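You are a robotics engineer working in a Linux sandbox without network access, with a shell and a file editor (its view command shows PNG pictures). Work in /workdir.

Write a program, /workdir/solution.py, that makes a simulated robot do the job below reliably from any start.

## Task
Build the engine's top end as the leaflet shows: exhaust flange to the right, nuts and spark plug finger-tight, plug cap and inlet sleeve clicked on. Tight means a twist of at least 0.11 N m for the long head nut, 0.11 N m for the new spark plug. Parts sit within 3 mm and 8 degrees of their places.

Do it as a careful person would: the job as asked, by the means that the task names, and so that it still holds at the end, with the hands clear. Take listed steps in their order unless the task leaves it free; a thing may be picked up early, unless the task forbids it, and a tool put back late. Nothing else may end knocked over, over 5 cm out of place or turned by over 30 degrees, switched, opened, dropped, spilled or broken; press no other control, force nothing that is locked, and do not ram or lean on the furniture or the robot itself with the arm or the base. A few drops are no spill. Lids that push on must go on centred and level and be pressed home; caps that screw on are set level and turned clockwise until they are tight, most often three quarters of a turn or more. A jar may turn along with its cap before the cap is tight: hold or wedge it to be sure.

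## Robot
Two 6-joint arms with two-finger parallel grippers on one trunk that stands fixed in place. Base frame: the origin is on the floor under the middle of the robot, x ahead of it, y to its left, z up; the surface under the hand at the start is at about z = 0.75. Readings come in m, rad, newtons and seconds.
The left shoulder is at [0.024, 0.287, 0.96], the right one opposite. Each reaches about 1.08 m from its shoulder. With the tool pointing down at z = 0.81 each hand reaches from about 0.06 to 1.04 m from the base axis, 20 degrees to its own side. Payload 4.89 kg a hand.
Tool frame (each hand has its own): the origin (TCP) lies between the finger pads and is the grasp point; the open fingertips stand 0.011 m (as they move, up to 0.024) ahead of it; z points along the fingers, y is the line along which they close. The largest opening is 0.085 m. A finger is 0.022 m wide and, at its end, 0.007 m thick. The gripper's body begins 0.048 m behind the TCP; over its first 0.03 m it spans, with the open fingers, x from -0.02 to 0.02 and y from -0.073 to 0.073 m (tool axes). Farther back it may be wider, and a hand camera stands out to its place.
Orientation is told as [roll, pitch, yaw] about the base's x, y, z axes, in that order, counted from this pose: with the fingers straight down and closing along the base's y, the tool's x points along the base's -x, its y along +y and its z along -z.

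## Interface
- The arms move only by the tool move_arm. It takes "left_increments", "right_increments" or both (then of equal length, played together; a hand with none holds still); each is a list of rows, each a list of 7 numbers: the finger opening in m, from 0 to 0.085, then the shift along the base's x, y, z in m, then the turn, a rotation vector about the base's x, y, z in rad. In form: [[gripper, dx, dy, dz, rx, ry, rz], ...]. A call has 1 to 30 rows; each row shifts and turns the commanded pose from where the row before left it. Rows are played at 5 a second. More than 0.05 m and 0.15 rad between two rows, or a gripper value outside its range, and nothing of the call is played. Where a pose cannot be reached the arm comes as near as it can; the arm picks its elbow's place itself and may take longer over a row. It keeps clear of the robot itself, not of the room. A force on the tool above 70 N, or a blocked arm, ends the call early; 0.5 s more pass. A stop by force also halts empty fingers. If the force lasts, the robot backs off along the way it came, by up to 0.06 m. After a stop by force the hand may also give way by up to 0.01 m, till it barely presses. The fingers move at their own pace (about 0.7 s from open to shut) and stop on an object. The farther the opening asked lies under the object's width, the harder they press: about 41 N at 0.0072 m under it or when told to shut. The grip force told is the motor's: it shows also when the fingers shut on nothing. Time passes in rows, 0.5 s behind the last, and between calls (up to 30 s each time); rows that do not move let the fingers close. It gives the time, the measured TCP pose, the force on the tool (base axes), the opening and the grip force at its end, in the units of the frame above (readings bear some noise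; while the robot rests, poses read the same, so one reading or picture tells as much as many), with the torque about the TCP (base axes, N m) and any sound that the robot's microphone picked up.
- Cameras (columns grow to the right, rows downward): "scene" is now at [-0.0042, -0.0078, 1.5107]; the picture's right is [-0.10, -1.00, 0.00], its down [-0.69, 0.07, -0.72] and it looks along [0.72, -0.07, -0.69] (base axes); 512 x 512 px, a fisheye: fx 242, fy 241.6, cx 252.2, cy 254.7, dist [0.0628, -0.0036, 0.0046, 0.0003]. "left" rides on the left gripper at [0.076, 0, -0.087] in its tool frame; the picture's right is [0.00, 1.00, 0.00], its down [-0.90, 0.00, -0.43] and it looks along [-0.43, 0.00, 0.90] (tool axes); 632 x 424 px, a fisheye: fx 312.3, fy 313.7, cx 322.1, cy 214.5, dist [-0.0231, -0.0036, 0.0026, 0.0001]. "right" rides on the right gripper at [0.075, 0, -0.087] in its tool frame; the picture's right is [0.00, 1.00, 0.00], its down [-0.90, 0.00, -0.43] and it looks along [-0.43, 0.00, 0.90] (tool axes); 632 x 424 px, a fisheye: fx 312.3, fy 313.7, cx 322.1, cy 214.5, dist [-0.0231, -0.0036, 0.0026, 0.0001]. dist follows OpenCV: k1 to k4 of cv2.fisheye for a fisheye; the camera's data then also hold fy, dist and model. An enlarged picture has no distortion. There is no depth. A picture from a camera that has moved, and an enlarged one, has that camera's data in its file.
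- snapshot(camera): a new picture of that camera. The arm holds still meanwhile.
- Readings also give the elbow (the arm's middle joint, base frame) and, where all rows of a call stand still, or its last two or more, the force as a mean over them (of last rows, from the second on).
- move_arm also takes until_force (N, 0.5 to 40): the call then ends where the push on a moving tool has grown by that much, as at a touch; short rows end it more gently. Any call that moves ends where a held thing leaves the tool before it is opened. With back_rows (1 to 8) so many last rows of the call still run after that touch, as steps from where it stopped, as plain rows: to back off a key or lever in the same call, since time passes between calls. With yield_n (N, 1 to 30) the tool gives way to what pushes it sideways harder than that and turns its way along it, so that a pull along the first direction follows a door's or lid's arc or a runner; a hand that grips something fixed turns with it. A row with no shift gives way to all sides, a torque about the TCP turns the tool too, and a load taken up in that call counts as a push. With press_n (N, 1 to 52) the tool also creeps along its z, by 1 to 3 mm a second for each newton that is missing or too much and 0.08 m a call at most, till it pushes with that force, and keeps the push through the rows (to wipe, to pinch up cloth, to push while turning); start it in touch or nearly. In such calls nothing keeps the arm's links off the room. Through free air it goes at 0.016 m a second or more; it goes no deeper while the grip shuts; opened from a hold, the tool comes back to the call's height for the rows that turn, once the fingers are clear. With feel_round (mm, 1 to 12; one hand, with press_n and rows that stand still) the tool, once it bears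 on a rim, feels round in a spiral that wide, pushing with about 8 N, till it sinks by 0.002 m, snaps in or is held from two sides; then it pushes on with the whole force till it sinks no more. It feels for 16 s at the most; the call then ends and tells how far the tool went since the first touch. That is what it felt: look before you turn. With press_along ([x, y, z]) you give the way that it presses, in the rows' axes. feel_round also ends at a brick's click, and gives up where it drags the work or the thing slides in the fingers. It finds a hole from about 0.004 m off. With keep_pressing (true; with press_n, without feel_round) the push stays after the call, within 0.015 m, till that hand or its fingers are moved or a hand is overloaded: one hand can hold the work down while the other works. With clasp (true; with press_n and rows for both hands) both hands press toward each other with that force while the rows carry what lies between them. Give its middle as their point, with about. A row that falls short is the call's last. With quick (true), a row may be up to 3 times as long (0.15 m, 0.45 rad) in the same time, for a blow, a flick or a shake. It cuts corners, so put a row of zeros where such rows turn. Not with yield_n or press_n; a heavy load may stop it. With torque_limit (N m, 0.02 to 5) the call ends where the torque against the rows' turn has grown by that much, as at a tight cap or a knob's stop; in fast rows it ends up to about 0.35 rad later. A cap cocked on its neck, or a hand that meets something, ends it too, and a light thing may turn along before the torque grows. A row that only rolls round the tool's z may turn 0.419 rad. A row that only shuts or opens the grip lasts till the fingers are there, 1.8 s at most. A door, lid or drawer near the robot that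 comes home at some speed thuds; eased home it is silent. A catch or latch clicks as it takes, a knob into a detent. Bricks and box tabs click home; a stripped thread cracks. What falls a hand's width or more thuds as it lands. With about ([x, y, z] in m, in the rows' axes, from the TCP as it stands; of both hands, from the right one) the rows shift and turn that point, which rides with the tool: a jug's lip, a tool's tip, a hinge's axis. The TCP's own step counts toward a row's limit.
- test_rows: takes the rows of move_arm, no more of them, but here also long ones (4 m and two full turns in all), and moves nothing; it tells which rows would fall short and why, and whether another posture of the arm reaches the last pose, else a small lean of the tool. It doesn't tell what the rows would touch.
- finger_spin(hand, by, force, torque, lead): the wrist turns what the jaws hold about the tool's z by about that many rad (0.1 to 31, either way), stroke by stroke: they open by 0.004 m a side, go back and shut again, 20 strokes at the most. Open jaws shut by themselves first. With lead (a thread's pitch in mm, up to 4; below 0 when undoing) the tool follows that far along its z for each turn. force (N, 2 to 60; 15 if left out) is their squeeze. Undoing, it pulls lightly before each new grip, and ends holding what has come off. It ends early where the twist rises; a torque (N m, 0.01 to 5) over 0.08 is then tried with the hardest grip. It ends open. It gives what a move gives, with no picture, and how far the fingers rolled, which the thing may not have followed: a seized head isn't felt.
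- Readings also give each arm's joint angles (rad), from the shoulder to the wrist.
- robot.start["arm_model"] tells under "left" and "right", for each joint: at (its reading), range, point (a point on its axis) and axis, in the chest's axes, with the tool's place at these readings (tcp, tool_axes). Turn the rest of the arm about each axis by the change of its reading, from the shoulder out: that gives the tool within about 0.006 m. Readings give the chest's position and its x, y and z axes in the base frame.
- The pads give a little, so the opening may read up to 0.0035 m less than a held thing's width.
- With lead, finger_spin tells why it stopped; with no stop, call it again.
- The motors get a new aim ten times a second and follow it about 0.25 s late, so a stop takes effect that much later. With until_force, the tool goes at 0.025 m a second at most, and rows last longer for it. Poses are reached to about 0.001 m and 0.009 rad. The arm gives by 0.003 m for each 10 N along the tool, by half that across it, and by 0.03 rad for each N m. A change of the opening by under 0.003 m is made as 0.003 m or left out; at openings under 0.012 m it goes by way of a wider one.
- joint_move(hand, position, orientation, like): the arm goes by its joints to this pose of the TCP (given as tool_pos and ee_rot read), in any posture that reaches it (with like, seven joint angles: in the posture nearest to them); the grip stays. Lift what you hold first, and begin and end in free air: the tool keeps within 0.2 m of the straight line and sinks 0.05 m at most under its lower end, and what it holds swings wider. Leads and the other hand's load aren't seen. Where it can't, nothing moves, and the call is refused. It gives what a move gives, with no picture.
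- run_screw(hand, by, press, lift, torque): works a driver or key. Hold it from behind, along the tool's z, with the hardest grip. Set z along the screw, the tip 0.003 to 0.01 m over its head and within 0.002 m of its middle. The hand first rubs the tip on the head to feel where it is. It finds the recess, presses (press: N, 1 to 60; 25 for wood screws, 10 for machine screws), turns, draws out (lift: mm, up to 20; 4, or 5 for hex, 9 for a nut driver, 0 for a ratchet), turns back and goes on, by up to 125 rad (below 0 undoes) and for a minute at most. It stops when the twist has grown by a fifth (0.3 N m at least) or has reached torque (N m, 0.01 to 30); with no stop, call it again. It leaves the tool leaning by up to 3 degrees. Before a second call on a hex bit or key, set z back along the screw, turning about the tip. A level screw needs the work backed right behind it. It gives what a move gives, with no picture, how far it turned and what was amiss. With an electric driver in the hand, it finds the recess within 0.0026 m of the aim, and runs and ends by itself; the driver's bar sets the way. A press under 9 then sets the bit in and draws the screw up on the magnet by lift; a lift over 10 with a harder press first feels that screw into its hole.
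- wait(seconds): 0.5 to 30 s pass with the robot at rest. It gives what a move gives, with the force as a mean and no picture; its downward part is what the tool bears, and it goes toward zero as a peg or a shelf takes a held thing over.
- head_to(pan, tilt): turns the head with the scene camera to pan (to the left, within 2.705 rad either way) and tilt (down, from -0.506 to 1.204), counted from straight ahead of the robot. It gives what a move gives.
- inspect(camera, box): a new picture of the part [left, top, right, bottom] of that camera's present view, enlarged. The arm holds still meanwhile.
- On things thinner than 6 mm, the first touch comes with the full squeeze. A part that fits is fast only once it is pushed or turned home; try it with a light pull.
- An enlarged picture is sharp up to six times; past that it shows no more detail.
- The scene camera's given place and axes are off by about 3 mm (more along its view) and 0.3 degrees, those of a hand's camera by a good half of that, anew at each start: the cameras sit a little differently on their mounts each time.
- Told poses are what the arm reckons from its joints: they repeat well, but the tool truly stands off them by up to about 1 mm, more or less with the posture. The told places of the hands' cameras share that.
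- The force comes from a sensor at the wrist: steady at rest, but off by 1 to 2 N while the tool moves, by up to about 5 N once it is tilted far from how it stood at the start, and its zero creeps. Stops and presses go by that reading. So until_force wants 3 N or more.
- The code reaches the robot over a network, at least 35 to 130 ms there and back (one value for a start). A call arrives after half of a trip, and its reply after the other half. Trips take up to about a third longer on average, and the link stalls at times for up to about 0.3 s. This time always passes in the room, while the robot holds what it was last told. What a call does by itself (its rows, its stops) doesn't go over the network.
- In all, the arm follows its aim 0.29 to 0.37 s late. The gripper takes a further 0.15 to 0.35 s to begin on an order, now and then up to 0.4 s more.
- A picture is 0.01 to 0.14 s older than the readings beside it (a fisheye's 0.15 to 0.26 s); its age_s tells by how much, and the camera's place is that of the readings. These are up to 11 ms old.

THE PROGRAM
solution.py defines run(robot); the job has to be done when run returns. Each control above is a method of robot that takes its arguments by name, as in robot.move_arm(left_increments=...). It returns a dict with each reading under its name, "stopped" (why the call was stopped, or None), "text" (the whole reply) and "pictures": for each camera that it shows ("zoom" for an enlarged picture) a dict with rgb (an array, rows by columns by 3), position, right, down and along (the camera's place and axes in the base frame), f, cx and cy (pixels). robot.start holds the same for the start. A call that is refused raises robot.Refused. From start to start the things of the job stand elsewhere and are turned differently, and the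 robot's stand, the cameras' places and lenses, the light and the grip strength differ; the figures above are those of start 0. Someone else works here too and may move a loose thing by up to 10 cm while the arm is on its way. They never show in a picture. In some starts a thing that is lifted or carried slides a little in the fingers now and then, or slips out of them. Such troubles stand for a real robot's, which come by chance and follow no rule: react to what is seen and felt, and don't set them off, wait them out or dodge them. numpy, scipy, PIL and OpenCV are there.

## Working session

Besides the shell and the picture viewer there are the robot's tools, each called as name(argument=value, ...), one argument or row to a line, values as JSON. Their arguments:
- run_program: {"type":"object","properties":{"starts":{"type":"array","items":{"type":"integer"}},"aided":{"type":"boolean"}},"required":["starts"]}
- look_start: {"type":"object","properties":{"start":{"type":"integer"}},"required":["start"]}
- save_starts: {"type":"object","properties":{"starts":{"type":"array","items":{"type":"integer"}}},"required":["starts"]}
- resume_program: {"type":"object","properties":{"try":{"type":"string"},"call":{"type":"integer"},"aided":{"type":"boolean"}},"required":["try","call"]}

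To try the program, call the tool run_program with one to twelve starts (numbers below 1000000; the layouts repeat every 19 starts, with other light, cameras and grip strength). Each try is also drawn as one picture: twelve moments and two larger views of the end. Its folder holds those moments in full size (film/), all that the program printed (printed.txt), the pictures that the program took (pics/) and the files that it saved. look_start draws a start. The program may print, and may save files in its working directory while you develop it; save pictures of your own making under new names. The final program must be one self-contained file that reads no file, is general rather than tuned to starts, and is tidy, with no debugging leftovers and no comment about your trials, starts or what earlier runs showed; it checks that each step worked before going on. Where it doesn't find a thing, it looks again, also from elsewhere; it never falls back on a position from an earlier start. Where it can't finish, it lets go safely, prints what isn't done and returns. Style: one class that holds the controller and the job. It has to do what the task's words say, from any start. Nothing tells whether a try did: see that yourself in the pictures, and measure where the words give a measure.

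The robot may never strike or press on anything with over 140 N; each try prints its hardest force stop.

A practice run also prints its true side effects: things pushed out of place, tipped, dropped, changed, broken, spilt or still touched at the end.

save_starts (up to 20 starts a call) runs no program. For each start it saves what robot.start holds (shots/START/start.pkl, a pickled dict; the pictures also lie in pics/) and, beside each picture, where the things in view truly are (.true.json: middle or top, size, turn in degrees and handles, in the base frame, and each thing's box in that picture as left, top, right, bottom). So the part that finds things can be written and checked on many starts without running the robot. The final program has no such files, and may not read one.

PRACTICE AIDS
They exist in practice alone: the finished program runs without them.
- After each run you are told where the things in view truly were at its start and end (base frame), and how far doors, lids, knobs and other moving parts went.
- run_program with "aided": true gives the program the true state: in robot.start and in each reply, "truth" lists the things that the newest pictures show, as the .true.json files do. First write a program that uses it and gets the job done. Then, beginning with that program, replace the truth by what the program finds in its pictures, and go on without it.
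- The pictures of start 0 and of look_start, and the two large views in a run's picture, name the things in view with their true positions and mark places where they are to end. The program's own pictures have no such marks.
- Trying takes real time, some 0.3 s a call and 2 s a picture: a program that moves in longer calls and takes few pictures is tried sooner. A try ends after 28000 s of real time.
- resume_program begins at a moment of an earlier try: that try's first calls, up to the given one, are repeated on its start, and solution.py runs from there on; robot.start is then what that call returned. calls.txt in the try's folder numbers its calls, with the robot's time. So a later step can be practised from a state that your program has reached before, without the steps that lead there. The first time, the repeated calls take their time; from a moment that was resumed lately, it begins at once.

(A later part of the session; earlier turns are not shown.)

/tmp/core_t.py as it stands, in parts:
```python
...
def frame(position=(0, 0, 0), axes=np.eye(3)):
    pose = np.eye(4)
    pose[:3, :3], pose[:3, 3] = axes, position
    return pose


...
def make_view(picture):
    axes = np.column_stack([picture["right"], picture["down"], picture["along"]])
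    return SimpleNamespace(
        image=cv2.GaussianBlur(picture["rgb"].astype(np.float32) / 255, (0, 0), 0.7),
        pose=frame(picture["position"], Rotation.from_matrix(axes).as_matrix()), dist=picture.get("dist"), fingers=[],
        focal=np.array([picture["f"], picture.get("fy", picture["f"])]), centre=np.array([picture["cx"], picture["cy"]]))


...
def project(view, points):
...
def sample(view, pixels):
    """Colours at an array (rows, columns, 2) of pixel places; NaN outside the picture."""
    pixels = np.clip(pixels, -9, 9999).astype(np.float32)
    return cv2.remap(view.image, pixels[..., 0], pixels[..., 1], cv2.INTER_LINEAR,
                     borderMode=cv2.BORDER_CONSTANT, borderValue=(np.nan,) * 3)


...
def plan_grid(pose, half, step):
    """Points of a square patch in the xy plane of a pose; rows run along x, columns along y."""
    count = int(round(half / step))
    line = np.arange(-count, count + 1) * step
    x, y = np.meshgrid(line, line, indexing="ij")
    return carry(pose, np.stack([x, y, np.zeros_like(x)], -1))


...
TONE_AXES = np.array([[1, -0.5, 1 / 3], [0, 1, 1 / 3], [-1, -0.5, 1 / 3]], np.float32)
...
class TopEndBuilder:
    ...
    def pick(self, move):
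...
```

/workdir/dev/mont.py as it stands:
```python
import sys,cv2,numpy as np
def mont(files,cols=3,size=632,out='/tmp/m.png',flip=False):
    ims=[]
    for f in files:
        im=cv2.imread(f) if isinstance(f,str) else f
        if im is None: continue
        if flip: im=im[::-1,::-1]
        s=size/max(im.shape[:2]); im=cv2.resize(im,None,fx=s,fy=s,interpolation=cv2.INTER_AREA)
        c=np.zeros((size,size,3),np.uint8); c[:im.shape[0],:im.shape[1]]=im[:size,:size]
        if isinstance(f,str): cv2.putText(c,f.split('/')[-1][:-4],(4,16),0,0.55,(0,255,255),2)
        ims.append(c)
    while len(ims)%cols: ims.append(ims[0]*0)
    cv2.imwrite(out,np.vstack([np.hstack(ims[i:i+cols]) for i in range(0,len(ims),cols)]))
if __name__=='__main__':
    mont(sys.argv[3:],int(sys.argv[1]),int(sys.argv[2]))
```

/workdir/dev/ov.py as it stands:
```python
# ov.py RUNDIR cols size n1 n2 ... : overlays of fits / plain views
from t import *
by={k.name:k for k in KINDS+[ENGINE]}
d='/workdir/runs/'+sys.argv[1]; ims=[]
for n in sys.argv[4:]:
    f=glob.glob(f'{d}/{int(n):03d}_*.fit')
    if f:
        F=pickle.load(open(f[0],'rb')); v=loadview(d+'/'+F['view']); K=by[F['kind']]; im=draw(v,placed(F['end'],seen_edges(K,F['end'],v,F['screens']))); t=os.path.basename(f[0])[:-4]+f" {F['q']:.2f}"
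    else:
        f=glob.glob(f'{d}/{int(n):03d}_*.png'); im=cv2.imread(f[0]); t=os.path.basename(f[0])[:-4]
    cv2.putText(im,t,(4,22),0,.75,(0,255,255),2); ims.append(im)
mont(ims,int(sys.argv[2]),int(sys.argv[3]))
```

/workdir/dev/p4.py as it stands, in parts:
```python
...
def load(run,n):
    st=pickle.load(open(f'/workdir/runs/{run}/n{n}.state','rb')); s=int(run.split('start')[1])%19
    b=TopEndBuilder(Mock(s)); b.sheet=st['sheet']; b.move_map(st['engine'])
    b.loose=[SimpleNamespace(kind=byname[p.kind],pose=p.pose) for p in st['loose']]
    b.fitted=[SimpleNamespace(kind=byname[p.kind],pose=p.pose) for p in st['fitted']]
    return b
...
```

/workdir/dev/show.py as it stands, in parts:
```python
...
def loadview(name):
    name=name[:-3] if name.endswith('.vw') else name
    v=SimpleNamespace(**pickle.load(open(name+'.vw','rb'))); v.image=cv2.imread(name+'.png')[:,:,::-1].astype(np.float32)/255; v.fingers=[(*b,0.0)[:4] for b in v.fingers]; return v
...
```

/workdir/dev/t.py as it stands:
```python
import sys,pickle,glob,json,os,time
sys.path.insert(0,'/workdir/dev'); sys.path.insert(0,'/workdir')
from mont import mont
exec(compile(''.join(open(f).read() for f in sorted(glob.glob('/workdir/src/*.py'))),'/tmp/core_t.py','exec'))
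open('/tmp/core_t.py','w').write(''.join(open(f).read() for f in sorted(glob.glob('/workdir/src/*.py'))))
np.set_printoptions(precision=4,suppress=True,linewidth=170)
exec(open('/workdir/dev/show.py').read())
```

```bash
cd /workdir/dev; cat > expo.py <<'E'
from t import *
from PIL import Image
def loadpic(f):
    j=json.load(open(f[:-4]+'.json')); j['rgb']=np.array(Image.open(f).convert('RGB'))
    return j
rows=[]
dirs=sorted(glob.glob('/workdir/shots/*'),key=lambda d:int(d.split('/')[-1]))+['/workdir/runs/039_start53']
for d in dirs:
    out=[]
    for cam in ('scene','left','right'):
        j=loadpic(f'{d}/pics/000_{cam}.png'); view=make_view(j)
        pts=plan_grid(frame([0.78,-0.15,.75]),.25,.004); col=sample(view,project(view,pts)); T=np.log(col+.04)@TONE_AXES
        cool=abs(T[...,0]-np.nanpercentile(T[...,0],15))<.1
        out.append(np.median(col[cool],0))
    rows.append((d.split('/')[-1],np.array(out)))
for k in (0,1,2):
    v=np.array([r[1][k].mean() for r in rows]); print(k,np.nanpercentile(v,[0,5,25,50,75,90,95,100]).round(2))
for n,o in sorted(rows,key=lambda r:-np.nanmax(r[1].mean(1)))[:14]: print(n,o.round(2).tolist())
print()
for n,o in sorted(rows,key=lambda r:np.nanmin(r[1].mean(1)))[:6]: print(n,o.round(2).tolist())
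E
python3 expo.py 2>&1 | grep -v Warn
```

```text
0 [0.4  0.42 0.5  0.57 0.64 0.71 0.75 0.95]
1 [0.49 0.55 0.67 0.73 0.8  0.84 0.87 0.95]
2 [0.53 0.59 0.69 0.75 0.84 0.89 0.93 0.99]
1043 [[0.6600000262260437, 0.7200000286102295, 0.7599999904632568], [0.8299999833106995, 0.9800000190734863, 1.0], [0.9700000286102295, 1.0, 1.0]]
1058 [[0.6600000262260437, 0.7699999809265137, 0.8899999856948853], [0.8399999737739563, 0.9300000071525574, 0.9900000095367432], [0.9399999976158142, 0.9800000190734863, 1.0]]
1054 [[0.5400000214576721, 0.6200000047683716, 0.6800000071525574], [0.8399999737739563, 0.9900000095367432, 1.0], [0.8799999952316284, 0.9900000095367432, 1.0]]
039_start53 [[0.8500000238418579, 0.9900000095367432, 1.0], [0.6000000238418579, 0.7099999785423279, 0.7699999809265137], [0.6299999952316284, 0.7300000190734863, 0.8899999856948853]]
1042 [[0.5600000023841858, 0.6200000047683716, 0.6700000166893005], [0.6499999761581421, 0.7300000190734863, 0.7799999713897705], [0.8700000047683716, 0.9599999785423279, 1.0]]
9 [[0.6299999952316284, 0.7099999785423279, 0.7599999904632568], [0.6000000238418579, 0.7200000286102295, 0.800000011920929], [0.8899999856948853, 0.9399999976158142, 0.9700000286102295]]
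1033 [[0.5299999713897705, 0.5899999737739563, 0.6299999952316284], [0.6200000047683716, 0.7200000286102295, 0.8100000023841858], [0.8399999737739563, 0.9399999976158142, 1.0]]
1037 [[0.6000000238418579, 0.6800000071525574, 0.7300000190734863], [0.800000011920929, 0.8899999856948853, 0.9300000071525574], [0.8399999737739563, 0.9399999976158142, 0.9900000095367432]]
10 [[0.6800000071525574, 0.7099999785423279, 0.7400000095367432], [0.8500000238418579, 0.9300000071525574, 0.9900000095367432], [0.8100000023841858, 0.8600000143051147, 0.9100000262260437]]
1004 [[0.47999998927116394, 0.5699999928474426, 0.6499999761581421], [0.5899999737739563, 0.6800000071525574, 0.75], [0.8100000023841858, 0.9300000071525574, 1.0]]
1003 [[0.550000011920929, 0.6600000262260437, 0.800000011920929], [0.7900000214576721, 0.9399999976158142, 1.0], [0.7200000286102295, 0.8299999833106995, 0.9599999785423279]]
7 [[0.5699999928474426, 0.6399999856948853, 0.699999988079071], [0.7099999785423279, 0.8199999928474426, 0.8999999761581421], [0.8100000023841858, 0.9100000262260437, 0.9800000190734863]]
11 [[0.5600000023841858, 0.6700000166893005, 0.7300000190734863], [0.7799999713897705, 0.8799999952316284, 0.9399999976158142], [0.7900000214576721, 0.9100000262260437, 0.9900000095367432]]
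1026 [[0.4000000059604645, 0.44999998807907104, 0.5099999904632568], [0.6499999761581421, 0.7099999785423279, 0.7799999713897705], [0.7699999809265137, 0.8999999761581421, 1.0]]

1011 [[0.3700000047683716, 0.4099999964237213, 0.4099999964237213], [0.4699999988079071, 0.5400000214576721, 0.5699999928474426], [0.47999998927116394, 0.5600000023841858, 0.6000000238418579]]
14 [[0.36000001430511475, 0.4099999964237213, 0.4300000071525574], [0.6100000143051147, 0.6899999976158142, 0.7400000095367432], [0.5699999928474426, 0.6299999952316284, 0.6800000071525574]]
1039 [[0.33000001311302185, 0.4099999964237213, 0.47999998927116394], [0.41999998688697815, 0.49000000953674316, 0.5600000023841858], [0.44999998807907104, 0.5400000214576721, 0.6100000143051147]]
1077 [[0.36000001430511475, 0.4000000059604645, 0.44999998807907104], [0.699999988079071, 0.800000011920929, 0.9100000262260437], [0.6700000166893005, 0.7300000190734863, 0.8199999928474426]]
1066 [[0.3400000035762787, 0.4000000059604645, 0.4699999988079071], [0.47999998927116394, 0.550000011920929, 0.6299999952316284], [0.5199999809265137, 0.6000000238418579, 0.6800000071525574]]
1006 [[0.36000001430511475, 0.41999998688697815, 0.4699999988079071], [0.47999998927116394, 0.5799999833106995, 0.6600000262260437], [0.5, 0.6000000238418579, 0.6800000071525574]]
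```

```bash
cd /workdir/dev; python3 - <<'E'
from t import *
ims=[cv2.imread(f'/workdir/shots/{s}/pics/000_{c}.png') for s,c in ((1043,'right'),(1043,'left'),(1058,'right'),(1054,'left'),(9,'right'),(1039,'left'))]
mont(ims,3,520)
for d in sorted(glob.glob('/workdir/runs/03[69]*'))+sorted(glob.glob('/workdir/runs/026*')):
    out=[]
    for f in sorted(glob.glob(d+'/*_stock.vw'))[:14]:
        v=loadview(f); pts=plan_grid(frame([*v.aim[:2],.75]),.15,.004); col=sample(v,project(v,pts)); T=np.log(col+.04)@TONE_AXES
        cool=abs(T[...,0]-np.nanpercentile(T[...,0],15))<.1; out.append(np.median(col[cool],0).mean())
    from PIL import Image
    o=[]
    for cam in ('left','right'):
        f=f'{d}/pics/000_{cam}.png'; j=json.load(open(f[:-4]+'.json')); j['rgb']=np.array(Image.open(f).convert('RGB')); view=make_view(j)
        pts=plan_grid(frame([0.78,-0.15,.75]),.25,.004); col=sample(view,project(view,pts)); T=np.log(col+.04)@TONE_AXES
        cool=abs(T[...,0]-np.nanpercentile(T[...,0],15))<.1; o.append(np.median(col[cool],0).mean())
    print(d[-11:],np.round(o,2),np.round(out,2))
E
```

```text
036_start30 [0.6  0.66] [0.5  0.48 0.47 0.54 0.52 0.46 0.41 0.4  0.46 0.5  0.54 0.44 0.44 0.4 ]
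036_start38 [0.76 0.81] [0.63 0.57 0.55 0.58 0.58 0.54 0.53 0.56 0.59 0.58 0.6  0.61 0.59 0.57]
036_start39 [0.68 0.66] [0.49 0.46 0.44 0.53 0.51 0.45 0.54 0.54 0.57 0.55 0.48 0.52 0.58 0.51]
036_start42 [0.73 0.71] [0.51 0.42 0.45 0.49 0.53 0.46 0.54 0.55 0.54 0.51 0.49 0.42 0.51 0.53]
036_start43 [0.8  0.84] [0.58 0.56 0.54 0.66 0.66 0.57 0.57 0.59 0.55 0.59 0.53 0.64 0.64 0.62]
036_start45 [0.75 0.81] [0.53 0.49 0.42 0.51 0.57 0.52 0.54 0.53 0.59 0.54 0.56 0.42 0.5  0.45]
036_start47 [0.58 0.69] [0.49 0.44 0.45 0.5  0.49 0.45 0.39 0.45 0.41 0.45 0.48 0.42 0.41 0.45]
036_start48 [0.71 0.75] [0.46 0.46 0.44 0.6  0.55 0.5  0.49 0.52 0.49 0.5  0.51 0.48 0.52 0.48]
039_start49 [0.86 0.73] [0.54 0.58 0.5  0.63 0.6  0.5  0.58 0.59 0.55 0.53 0.61 0.57 0.63 0.59]
039_start50 [0.69 0.89] [0.62 0.59 0.56 0.64 0.65 0.53 0.43 0.55 0.52 0.54 0.56 0.71 0.51 0.57]
039_start51 [0.83 0.84] [0.57 0.54 0.58 0.61 0.61 0.58 0.54 0.56 0.52 0.52 0.51 0.52 0.58 0.61]
039_start52 [0.6  0.62] [0.48 0.47 0.43 0.51 0.49 0.39 0.38 0.4  0.46 0.38 0.47 0.5  0.42 0.43]
039_start53 [0.7  0.75] []
039_start54 [0.75 0.8 ] [0.57 0.51 0.52 0.58 0.53 0.48 0.56 0.53 0.55 0.53 0.52 0.54 0.6  0.54]
039_start55 [0.7  0.76] [0.53 0.49 0.5  0.56 0.54 0.48 0.5  0.49 0.54 0.48 0.49 0.5  0.48 0.48]
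039_start56 [0.84 0.86] [0.57 0.58 0.57 0.61 0.55 0.54 0.53 0.57 0.57 0.5  0.52 0.5  0.56 0.6 ]
039_start57 [0.64 0.7 ] [0.5  0.46 0.47 0.5  0.52 0.44 0.47 0.47 0.51 0.47 0.51 0.51 0.51 0.51]
039_start58 [0.78 0.7 ] [0.55 0.49 0.52 0.57 0.51 0.5  0.59 0.61 0.57 0.6  0.52 0.53 0.61 0.59]
039_start59 [0.65 0.69] [0.53 0.52 0.45 0.55 0.55 0.5  0.52 0.49 0.51 0.57 0.5  0.48 0.53 0.51]
039_start60 [0.99 0.94] [0.68 0.61 0.66 0.84 0.66 0.58 0.72 0.7  0.73 0.67 0.75 0.65 0.59 0.7 ]
026_start13 [0.61 0.8 ] [0.58 0.56 0.6  0.57 0.63 0.63 0.49 0.47 0.49 0.58 0.57 0.46 0.53 0.56]
/026_start4 [0.85 0.6 ] [0.47 0.46 0.41 0.52 0.58 0.5  0.61 0.57 0.52 0.57 0.44 0.46 0.55]
/026_start7 [0.81 0.9 ] [0.61 0.61 0.59 0.61 0.66 0.5  0.56 0.7  0.61 0.6  0.66 0.38 0.71]
/026_start9 [0.7  0.94] [0.54 0.51 0.54 0.54 0.62 0.57 0.53 0.52 0.46 0.56 0.56 0.51 0.49 0.57]
```

View /tmp/m.png

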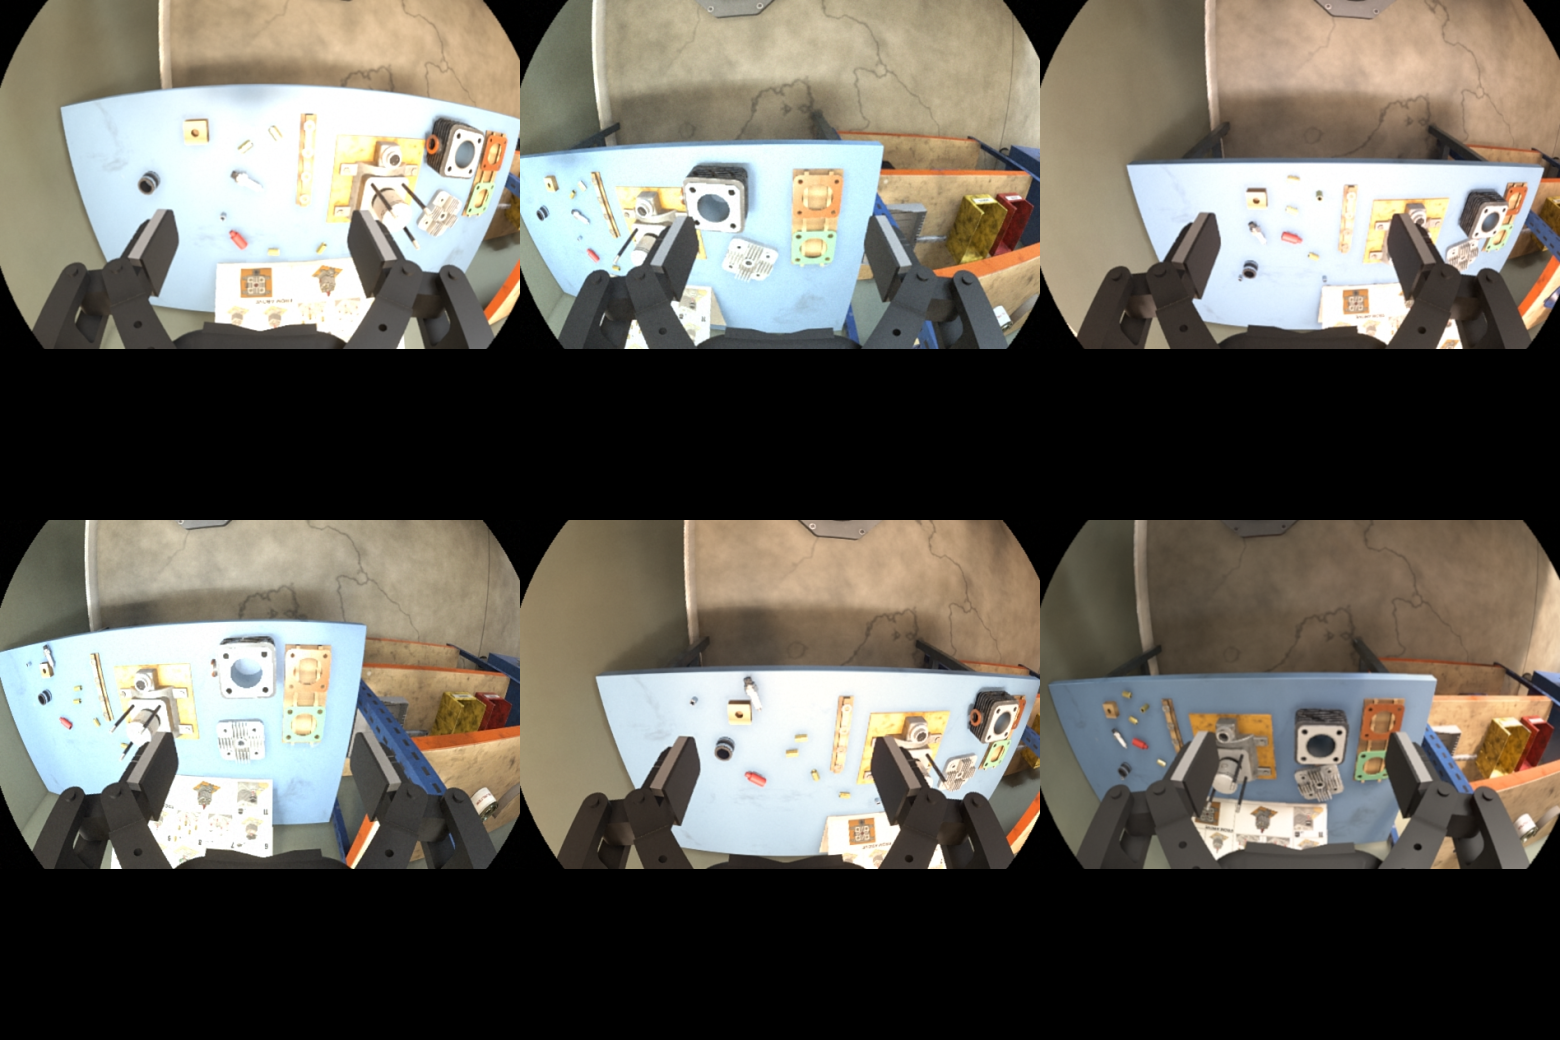

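```bash
cd /workdir; python3 - <<'E'
import glob,re
for f in sorted(glob.glob('runs/0[23]*/printed.txt')):
    L=open(f).read().split('\n'); pick=None; t0=None
    for i,l in enumerate(L):
        if l.startswith('  pick'): pick=l; t0=None
        m=re.match(r'\s*([\d.]+) #\d+ [lr] jaws',l)
        if m and t0 is None and pick: t0=float(m.group(1)); force=l.split('gap')[1].split()[0]
        if 'Trying again' in l and ('left the' in l):
            p=L[i-1]; m=re.match(r'\s*([\d.]+) #',p)
            print(f[5:16],pick[7:60].split(' at')[0],'lean',re.search(r'lean (\d+)',pick).group(1),force,'after',m and round(float(m.group(1))-t0,1),re.search(r'part \[.*?\]',p) and re.search(r'part \[.*?\]',p).group(0))
print()
for f in sorted(glob.glob('runs/03[3569]*/printed.txt')):
    L=open(f).read().split('\n')
    k=[i for i,l in enumerate(L) if 'pick cylinder barrel' in l]
    for i in k:
        s=[l for l in L[i:i+14] if 'barrel_check' in l or 'jaws 13' in l]
        print(f[5:16],' | '.join(re.sub(r'.*(gap .*|q .*)',r'\1',l) for l in s))
E
```

```text
020_start0/ green foot gasket left lean 6 18.0/17.7 after 4.5 part [ 29.4 336.1 187. ]
022_start0/ long head nut right lean 30 14.8/40.7 after 4.4 part [-118.3 -115.4   53.5]
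025_start2/ cylinder barrel left lean 7 25.6/38.7 after 51.9 part [  0.3  -3.7 105.3]
027_start10 long head nut right lean 0 10.9/24.8 after 0.0 None
027_start26 green foot gasket left lean 11 17.2/20.1 after 4.6 part [ 17.8 315.9  94.3]
027_start5/ hollow dowel right lean 26 11.5/34.5 after 3.4 part [-104.2 -358.4   43. ]
027_start5/ head washer right lean 0 18.9/34.0 after 1.3 part [  14.3 -148.    38.8]
032_start13 copper head gasket left lean 46 16.0/18.0 after 6.7 part [  0.3  63.7 184.7]
032_start13 copper head gasket left lean 46 11.5/3.9 after 1.2 part [  9.3 155.8  23.1]
032_start5/ copper head gasket left lean 46 16.1/19.9 after 6.5 part [-103.1  132.2  149.7]
033_start25 inlet sleeve right lean 0 29.6/1.7 after 2.1 part [ 149.3 -329.8   26.5]
035_start30 cylinder head left lean 7 32.4/41.6 after 5.0 part [ 55.1  76.6 179.3]
035_start31 long head nut right lean 30 15.0/38.2 after 1.6 part [ -43.4 -270.6   34.2]
035_start33 long head nut right lean 0 10.0/21.4 after 2.4 part [  73.6 -118.8   30.2]
036_start30 cylinder barrel left lean 7 25.7/42.0 after 5.4 part [-53.5 190.6 152.2]
036_start30 copper head gasket left lean 0 18.3/19.2 after 4.3 part [-135.8  210.2  102.5]
036_start38 inlet sleeve right lean 7 31.8/3.2 after 10.4 part [-35.6 -98.3 177.2]
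036_start43 new spark plug right lean 0 12.1/31.2 after 6.4 part [ -19.8 -112.1  177. ]
036_start47 red plug cap right lean 30 20.0/37.4 after 7.2 part [  26.6 -253.3   27.5]
036_start48 long head nut right lean 30 9.9/25.4 after 1.3 part [ -85.5 -110.8   29.8]
036_start48 inlet sleeve right lean 7 32.1/2.2 after 1.7 part [-115.9 -292.2   28.6]
039_start54 long head nut right lean 0 13.0/34.0 after 4.5 part [ -73.1 -220.7   99.1]
039_start56 cylinder barrel left lean 0 26.0/37.8 after 1.6 part [-128.4  136.6   28.4]
039_start56 cylinder barrel left lean 4 26.0/38.0 after 11.9 part [-62.7  41.3 174.1]

033_start20 gap 25.7/34.5  | q 0.80 d [-0.3  0.6  1. ] t [-1.5 -0.  -0.4] | q 0.79 d [-0.4  0.   0.1] t [-0.1 -0.4 -0. ] | q 0.70 d [-0.  -0.1  0.1] t [ 0.1 -0.   0.1]
033_start21 gap 25.6/38.9  | q 0.83 d [-0.5 -0.2  0.1] t [0.1 0.1 0.5] | q 0.83 d [-0.2 -0.   0. ] t [ 0.  -0.1 -0.1] | q 0.57 d [ 0.1 -0.6  0.5] t [ 0.9 -0.6 -0.7]
033_start22 gap 25.5/35.3  | q 0.83 d [0.  0.2 1.2] t [-1.2  0.2 -0.2] | q 0.80 d [-0.1  0.3  0.3] t [-0.1  0.  -0. ] | q 0.73 d [0.  0.2 0.1] t [-0.1 -0.1 -0. ]
033_start25 gap 25.7/32.7  | q 0.82 d [-0.   0.   0.7] t [-1.   0.2  0.3] | q 0.81 d [-0.   0.2  0.3] t [-0.1 -0.1 -0. ] | q 0.71 d [-0.1 -0.   0.2] t [-0.1  0.   0. ]
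035_start27 gap 25.6/35.8  | q 0.77 d [0.1 0.4 0.6] t [-1.1  0.1 -0.3] | q 0.70 d [0.1 0.1 0.2] t [-0.3  0.1  0. ] | q 0.56 d [0.  0.1 0.2] t [-0. -0.  0.]
035_start30 
035_start30 gap 25.7/41.6  | q 0.77 d [-0.  -0.6  0.2] t [-0.3  0.3 -1.7] | q 0.82 d [-0.3  0.5  0.8] t [-0.4 -0.2 -0.2] | q 0.73 d [0.2 0.  0.4] t [-0.  -0.1  0. ]
035_start31 gap 25.5/37.8  | q 0.82 d [ 0.2 -0.1  1. ] t [ 0.9  0.2 -0.2] | q 0.80 d [-0.1 -1.   0.5] t [ 0.4 -0.1 -0. ] | q 0.74 d [ 0.1 -0.3  0.2] t [0.3 0.1 0.2]
035_start33 gap 25.6/32.3  | q 0.84 d [-0.2  0.7  0.5] t [-0.9 -0.1 -0.6] | q 0.84 d [-0.   0.2  0.3] t [-0.3 -0.1 -0.1] | q 0.71 d [ 0.  -0.   0.2] t [-0.1  0.   0.1]
036_start30 gap 25.7/42.0  | q 0.80 d [ 0.8 -0.5  0.3] t [ 0.2  0.  -0.4]
036_start30 gap 25.7/41.5  | q 0.81 d [0.9 0.2 0. ] t [ 0.2 -0.2 -0.6] | q 0.76 d [0.3 0.1 0.2] t [-0.4  0.2  0. ] | q 0.70 d [ 0.3 -0.   0.4] t [-0.2  0.   0. ]
036_start38 gap 25.5/37.6  | q 0.78 d [-0.5 -0.1  0. ] t [-0.8  0.3 -0. ] | q 0.80 d [-0.1  0.   0.3] t [-0.2 -0.1  0.1] | q 0.69 d [ 0.1 -0.   0.5] t [-0.3  0.2 -0. ]
036_start39 gap 25.6/32.4  | q 0.81 d [-0.2  0.4  0.5] t [-1.2  0.2 -0.2] | q 0.79 d [ 0.2 -0.1  0.2] t [-0.  0.  0.] | q 0.69 d [-0.1  0.3  0.3] t [ 0.1  0.1 -0. ]
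036_start42 gap 25.7/37.9  | q 0.80 d [0.1 0.3 0.2] t [-0.1  0.   0. ] | q 0.80 d [-0.1  0.2  0.2] t [-0.2 -0.1  0. ] | q 0.66 d [-0.1  0.1  0. ] t [ 0.   0.1 -0.1]
036_start43 gap 25.5/30.5  | q 0.77 d [ 0.4 -0.3 -0.1] t [ 0.1 -0.1  0.4] | q 0.78 d [0.  0.2 0.1] t [-0.1  0.1  0. ] | q 0.67 d [0.5 0.2 0.4] t [-0.4  0.7  0.1]
036_start45 gap 25.5/39.9  | q 0.83 d [ 0.1 -0.6  1.7] t [1.4 0.1 0.4] | q 0.83 d [-0.   0.   0.1] t [ 0.1  0.  -0. ] | q 0.71 d [-0.1 -0.3  0.2] t [0.3 0.1 0. ]
036_start47 gap 25.6/37.9  | q 0.79 d [-0.2  0.9  1.2] t [-1.5 -0.1 -0.4] | q 0.31 d [0.1 0.  0.1] t [-0.4 -1.7  0.5] | q 0.61 d [1.1 1.3 3. ] t [-2.3  0.7  0.7] | q 0.63 d [-0.   0.4  0.5] t [-0.2  0.2 -0. ]
036_start48 gap 25.6/30.8  | q 0.78 d [0.7 0.4 0.2] t [ 0.1 -0.1 -0. ] | q 0.75 d [ 0.1 -0.3 -0.1] t [0.  0.1 0.1] | q 0.65 d [0.2 0.  0.1] t [ 0.1  0.1 -0.1]
039_start49 gap 25.5/38.1  | q 0.78 d [ 0.8  0.  -0.1] t [0.1 0.1 0.7] | q 0.76 d [-0.2  0.2 -0.1] t [ 0.4 -0.2 -0.1] | q 0.66 d [ 0.1 -0.7  1.1] t [ 1.2  0.3 -0.4]
039_start51 gap 25.5/40.7  | q 0.78 d [-0.3 -0.8  0.2] t [ 0.9 -0.2  0.4] | q 0.79 d [ 0.1 -0.1  0.1] t [0.1 0.  0. ] | q 0.68 d [0.1 0.  0.2] t [ 0.   0.1 -0.1]
039_start52 gap 25.6/37.8  | q 0.84 d [-0.4  0.6  0.5] t [-0.8  0.1 -0.1] | q 0.82 d [-0.2  0.6  0.5] t [-0.5 -0.1  0.1] | q 0.72 d [-0.   0.1  0.2] t [-0.2  0.2 -0. ]
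039_start54 gap 25.6/33.5  | q 0.80 d [-0.7  0.6  0.5] t [-1.3  0.1 -0.7] | q 0.82 d [ 0.4 -0.2  0.6] t [ 0.2 -0.1  0.1] | q 0.70 d [0.3 0.2 0.5] t [-0.   0.3  0.1]
039_start55 gap 25.6/39.7  | q 0.81 d [-0.3  0.1  0.7] t [-1.2  0.2 -0.6] | q 0.83 d [-0.4 -0.1  0.1] t [ 0.1 -0.4 -0. ] | q 0.73 d [-0.2  0.   0.1] t [ 0.1 -0.3 -0. ]
039_start56 gap 26.0/37.8 
039_start56 gap 26.0/38.0  | q 0.81 d [ 0.  -0.4  1.3] t [ 1.2 -0.4  1.4]
039_start57 gap 25.6/43.2  | q 0.81 d [-0.4  0.2  0.8] t [-1.2  0.3 -0.3] | q 0.79 d [-0.3  0.3  0.4] t [-0.4 -0.3  0.1] | q 0.58 d [0.1 0.5 0.2] t [-1.2 -0.1  0.6]
039_start58 gap 25.6/33.9  | q 0.81 d [-0.2  1.1  1.2] t [-1.  -0.2 -0.4] | q 0.82 d [-0.2  0.3  0. ] t [-0.2 -0.1 -0. ] | q 0.69 d [0.4 0.1 0.7] t [-0.4  0.3  0.1]
039_start59 gap 25.7/33.4  | q 0.84 d [-0.4 -0.7  0.4] t [ 1.   0.  -0.2] | q 0.83 d [ 0.1 -0.2  0.2] t [ 0.1 -0.  -0.1] | q 0.73 d [ 0.2 -0.1  0.2] t [ 0.   0.1 -0. ]
039_start60 gap 25.7/35.9  | q 0.73 d [-0.   0.3  0.8] t [-1.2  0.2  0.5] | q 0.81 d [-0.2  0.2  0.3] t [-0.   0.1  0.1] | q 0.69 d [0.2 0.1 0.1] t [ 0.1  0.6 -0.1]
```

```bash
cd /workdir; python3 - <<'E'
import glob,re,numpy as np,pickle
for f in sorted(glob.glob('runs/03[3569]*/printed.txt')):
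    L=open(f).read().split('\n')
    dg=[l.split('gap')[1].strip() for l in L if 'jaws 0.0' in l][:2]
    k=[i for i,l in enumerate(L) if 'pick cylinder barrel' in l]
    for i in k:
        s=[l for l in L[i:i+6] if 'jaws 13' in l]
        if not s: continue
        n=re.search(r'fit (\d+_barrel_measure)',L[i+1]).group(1)
        F=pickle.load(open(f[:-11]+n+'.fit','rb')); P=F['end']
        st=pickle.load(open(f[:-11]+'n3.state','rb')); E=st['engine'][:3,3]
        tcp=np.array([float(x) for x in re.search(r'tcp \[(.*?)\]',s[0]).group(1).split()])/1000+E
        loc=(tcp-P[:3,3])@P[:3,:3]*1000
        print(f[5:16],re.search(r'lean \d+',L[i]).group(0),loc.round(1),s[0].split('F ')[1],'dowel',dg)
E
```

```text
033_start20 lean 0 [-38.6   0.5  84.4] [-1.1  0.4  1.1] gap 25.7/34.5  dowel []
033_start21 lean 0 [  0.3 -39.5  85.3] [-2.  -0.9  0.8] gap 25.6/38.9  dowel []
033_start22 lean 0 [-39.4  -0.2  84.8] [1.3 2.5 1.3] gap 25.5/35.3  dowel []
033_start25 lean 0 [-39.1  -0.   84.3] [-0.3  0.3  1. ] gap 25.7/32.7  dowel []
035_start27 lean 0 [-39.   -0.2  85.1] [-1.2  1.2  0.5] gap 25.6/35.8  dowel []
035_start30 lean 7 [ -2.3 -38.7  85.8] [1.8 0.9 0.1] gap 25.7/41.6  dowel []
035_start31 lean 0 [ -0.5 -39.2  84.8] [1.2 1.  0.3] gap 25.5/37.8  dowel []
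035_start33 lean 0 [-39.7  -0.   84.6] [-1.4  0.2 -0.2] gap 25.6/32.3  dowel []
036_start30 lean 7 [ -3.3 -39.7  86.2] [0.3 0.9 1.3] gap 25.7/42.0  dowel []
036_start30 lean 7 [-39.5  -3.6  85.3] [0.5 0.2 0.4] gap 25.7/41.5  dowel []
036_start38 lean 0 [-38.7   0.1  84.2] [-0.6 -0.6  0.2] gap 25.5/37.6  dowel []
036_start39 lean 0 [-39.    0.   84.9] [-0.8  0.   0.9] gap 25.6/32.4  dowel []
036_start42 lean 7 [-39.5  -2.8  86.4] [ 1.8 -0.7  1.4] gap 25.7/37.9  dowel []
036_start43 lean 7 [-39.1  -3.1  85.7] [1.3 0.8 1.3] gap 25.5/30.5  dowel []
036_start45 lean 0 [39.1  0.1 83.8] [-0.7  0.  -1.1] gap 25.5/39.9  dowel []
036_start47 lean 0 [-39.3   0.1  84.6] [-0.1  1.9  0.1] gap 25.6/37.9  dowel []
036_start48 lean 14 [-39.2  -5.8  86.6] [-1.1 -0.2  1.9] gap 25.6/30.8  dowel []
039_start49 lean 7 [ -2.8 -38.9  85.5] [ 0.2 -0.8 -0.3] gap 25.5/38.1  dowel []
039_start51 lean 0 [ -0.  -39.6  84.3] [-1.4  0.4  0.3] gap 25.5/40.7  dowel []
039_start52 lean 0 [-39.7   0.2  84.6] [-0.8 -1.9  0.8] gap 25.6/37.8  dowel []
039_start54 lean 0 [ -0.3 -39.3  83.5] [0.4 2.5 0.9] gap 25.6/33.5  dowel []
039_start55 lean 0 [-38.8   0.3  84.7] [-1.4 -0.4  0.4] gap 25.6/39.7  dowel []
039_start56 lean 0 [ -0.4 -39.2  85.3] [1.5 2.1 0.6] gap 26.0/37.8  dowel []
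039_start56 lean 4 [ -0.4 -39.1  84.5] [ 2.4 -0.6  0.4] gap 26.0/38.0  dowel []
039_start57 lean 0 [-38.8   0.2  84.8] [-2.3  0.2  1. ] gap 25.6/43.2  dowel []
039_start58 lean 0 [-39.6  -0.1  84.3] [-0.3 -1.   0.9] gap 25.6/33.9  dowel []
039_start59 lean 0 [  0.5 -39.5  84.3] [-0.7 -1.3 -1.6] gap 25.7/33.4  dowel []
039_start60 lean 0 [-39.1   0.3  84.2] [0.5 0.3 0.2] gap 25.7/35.9  dowel []
```

```bash
cd /workdir; for s in 49 51 52 54 55 56 57 58 59 60; do echo -n "$s: "; grep " jaws " runs/039_start$s/printed.txt | head -8 | sed -E 's/.* ([lr]) jaws ([0-9.-]+):.*gap ([0-9./]+).*/\1 \2>\3/' | tr '\n' ';'; echo; done; cd dev; python3 ov.py 039_start56 4 400 44 49 53 59
```

```text
49: r -0.5>11.5/37.5;r 16.5>16.8/0.1;r -0.5>11.5/38.1;r 16.5>16.8/0.1;l 14.8>17.9/18.2;l 37.9>37.5/0.0;l 13.7>25.5/38.1;l 30.5>30.5/0.1;
51: r -0.5>11.8/41.0;r 16.8>17.1/0.0;r -0.5>11.8/40.8;r 16.8>16.3/0.0;l 14.8>17.9/18.3;l 37.9>37.6/0.1;l 13.7>25.5/40.7;l 30.5>30.4/0.1;
52: r -0.5>11.6/37.4;r 16.6>16.4/0.1;r -0.5>11.6/37.7;r 16.6>16.4/0.0;l 14.8>17.6/18.2;l 37.6>37.2/0.0;l 13.7>25.6/37.8;l 30.6>30.4/0.0;
54: r -0.5>11.5/33.2;r 16.5>16.6/0.1;r -0.5>11.5/33.6;r 16.5>16.9/0.0;l 14.8>17.6/18.0;l 37.6>37.1/0.1;l 13.7>25.6/33.5;l 30.6>30.2/0.2;
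55: r -0.5>11.5/39.3;r 16.5>16.3/0.1;r -0.5>11.5/39.4;r 16.5>16.3/0.1;l 14.8>17.6/16.9;l 37.6>37.1/0.0;l 13.7>25.6/39.7;l 30.6>30.4/0.0;
56: r -0.5>11.6/37.5;r 16.6>16.4/0.0;r -0.5>11.6/37.9;r 16.6>16.4/0.0;l 14.8>17.6/18.1;l 37.6>37.2/0.0;l 13.7>26.0/37.8;l 28.7>28.8/0.1;
57: r -0.5>11.5/43.8;r 16.5>16.3/0.1;r 25.8>25.6/0.0;r -0.5>11.5/43.6;r 16.5>16.3/0.0;l 14.8>17.6/16.9;l 37.6>37.1/0.0;l 13.7>25.6/43.2;
58: r -0.5>11.5/34.0;r 16.5>16.3/0.0;r -0.5>11.5/33.3;r 16.5>16.6/0.1;l 14.8>17.9/17.8;l 37.9>38.1/0.0;l 13.7>25.6/33.9;l 30.6>30.4/0.1;
59: r -0.5>11.6/34.2;r 16.6>16.8/0.0;r -0.5>11.6/33.6;r 16.6>16.8/0.0;l 14.8>17.5/17.6;l 37.5>37.3/0.1;l 13.7>25.7/33.4;l 30.7>31.4/0.3;
60: r -0.5>11.7/35.8;r 16.7>16.4/0.1;r -0.5>11.7/35.8;r 16.7>16.4/0.1;l 14.8>17.5/16.9;l 37.5>37.1/0.0;l 13.7>25.7/35.9;l 30.7>30.4/0.1;
```

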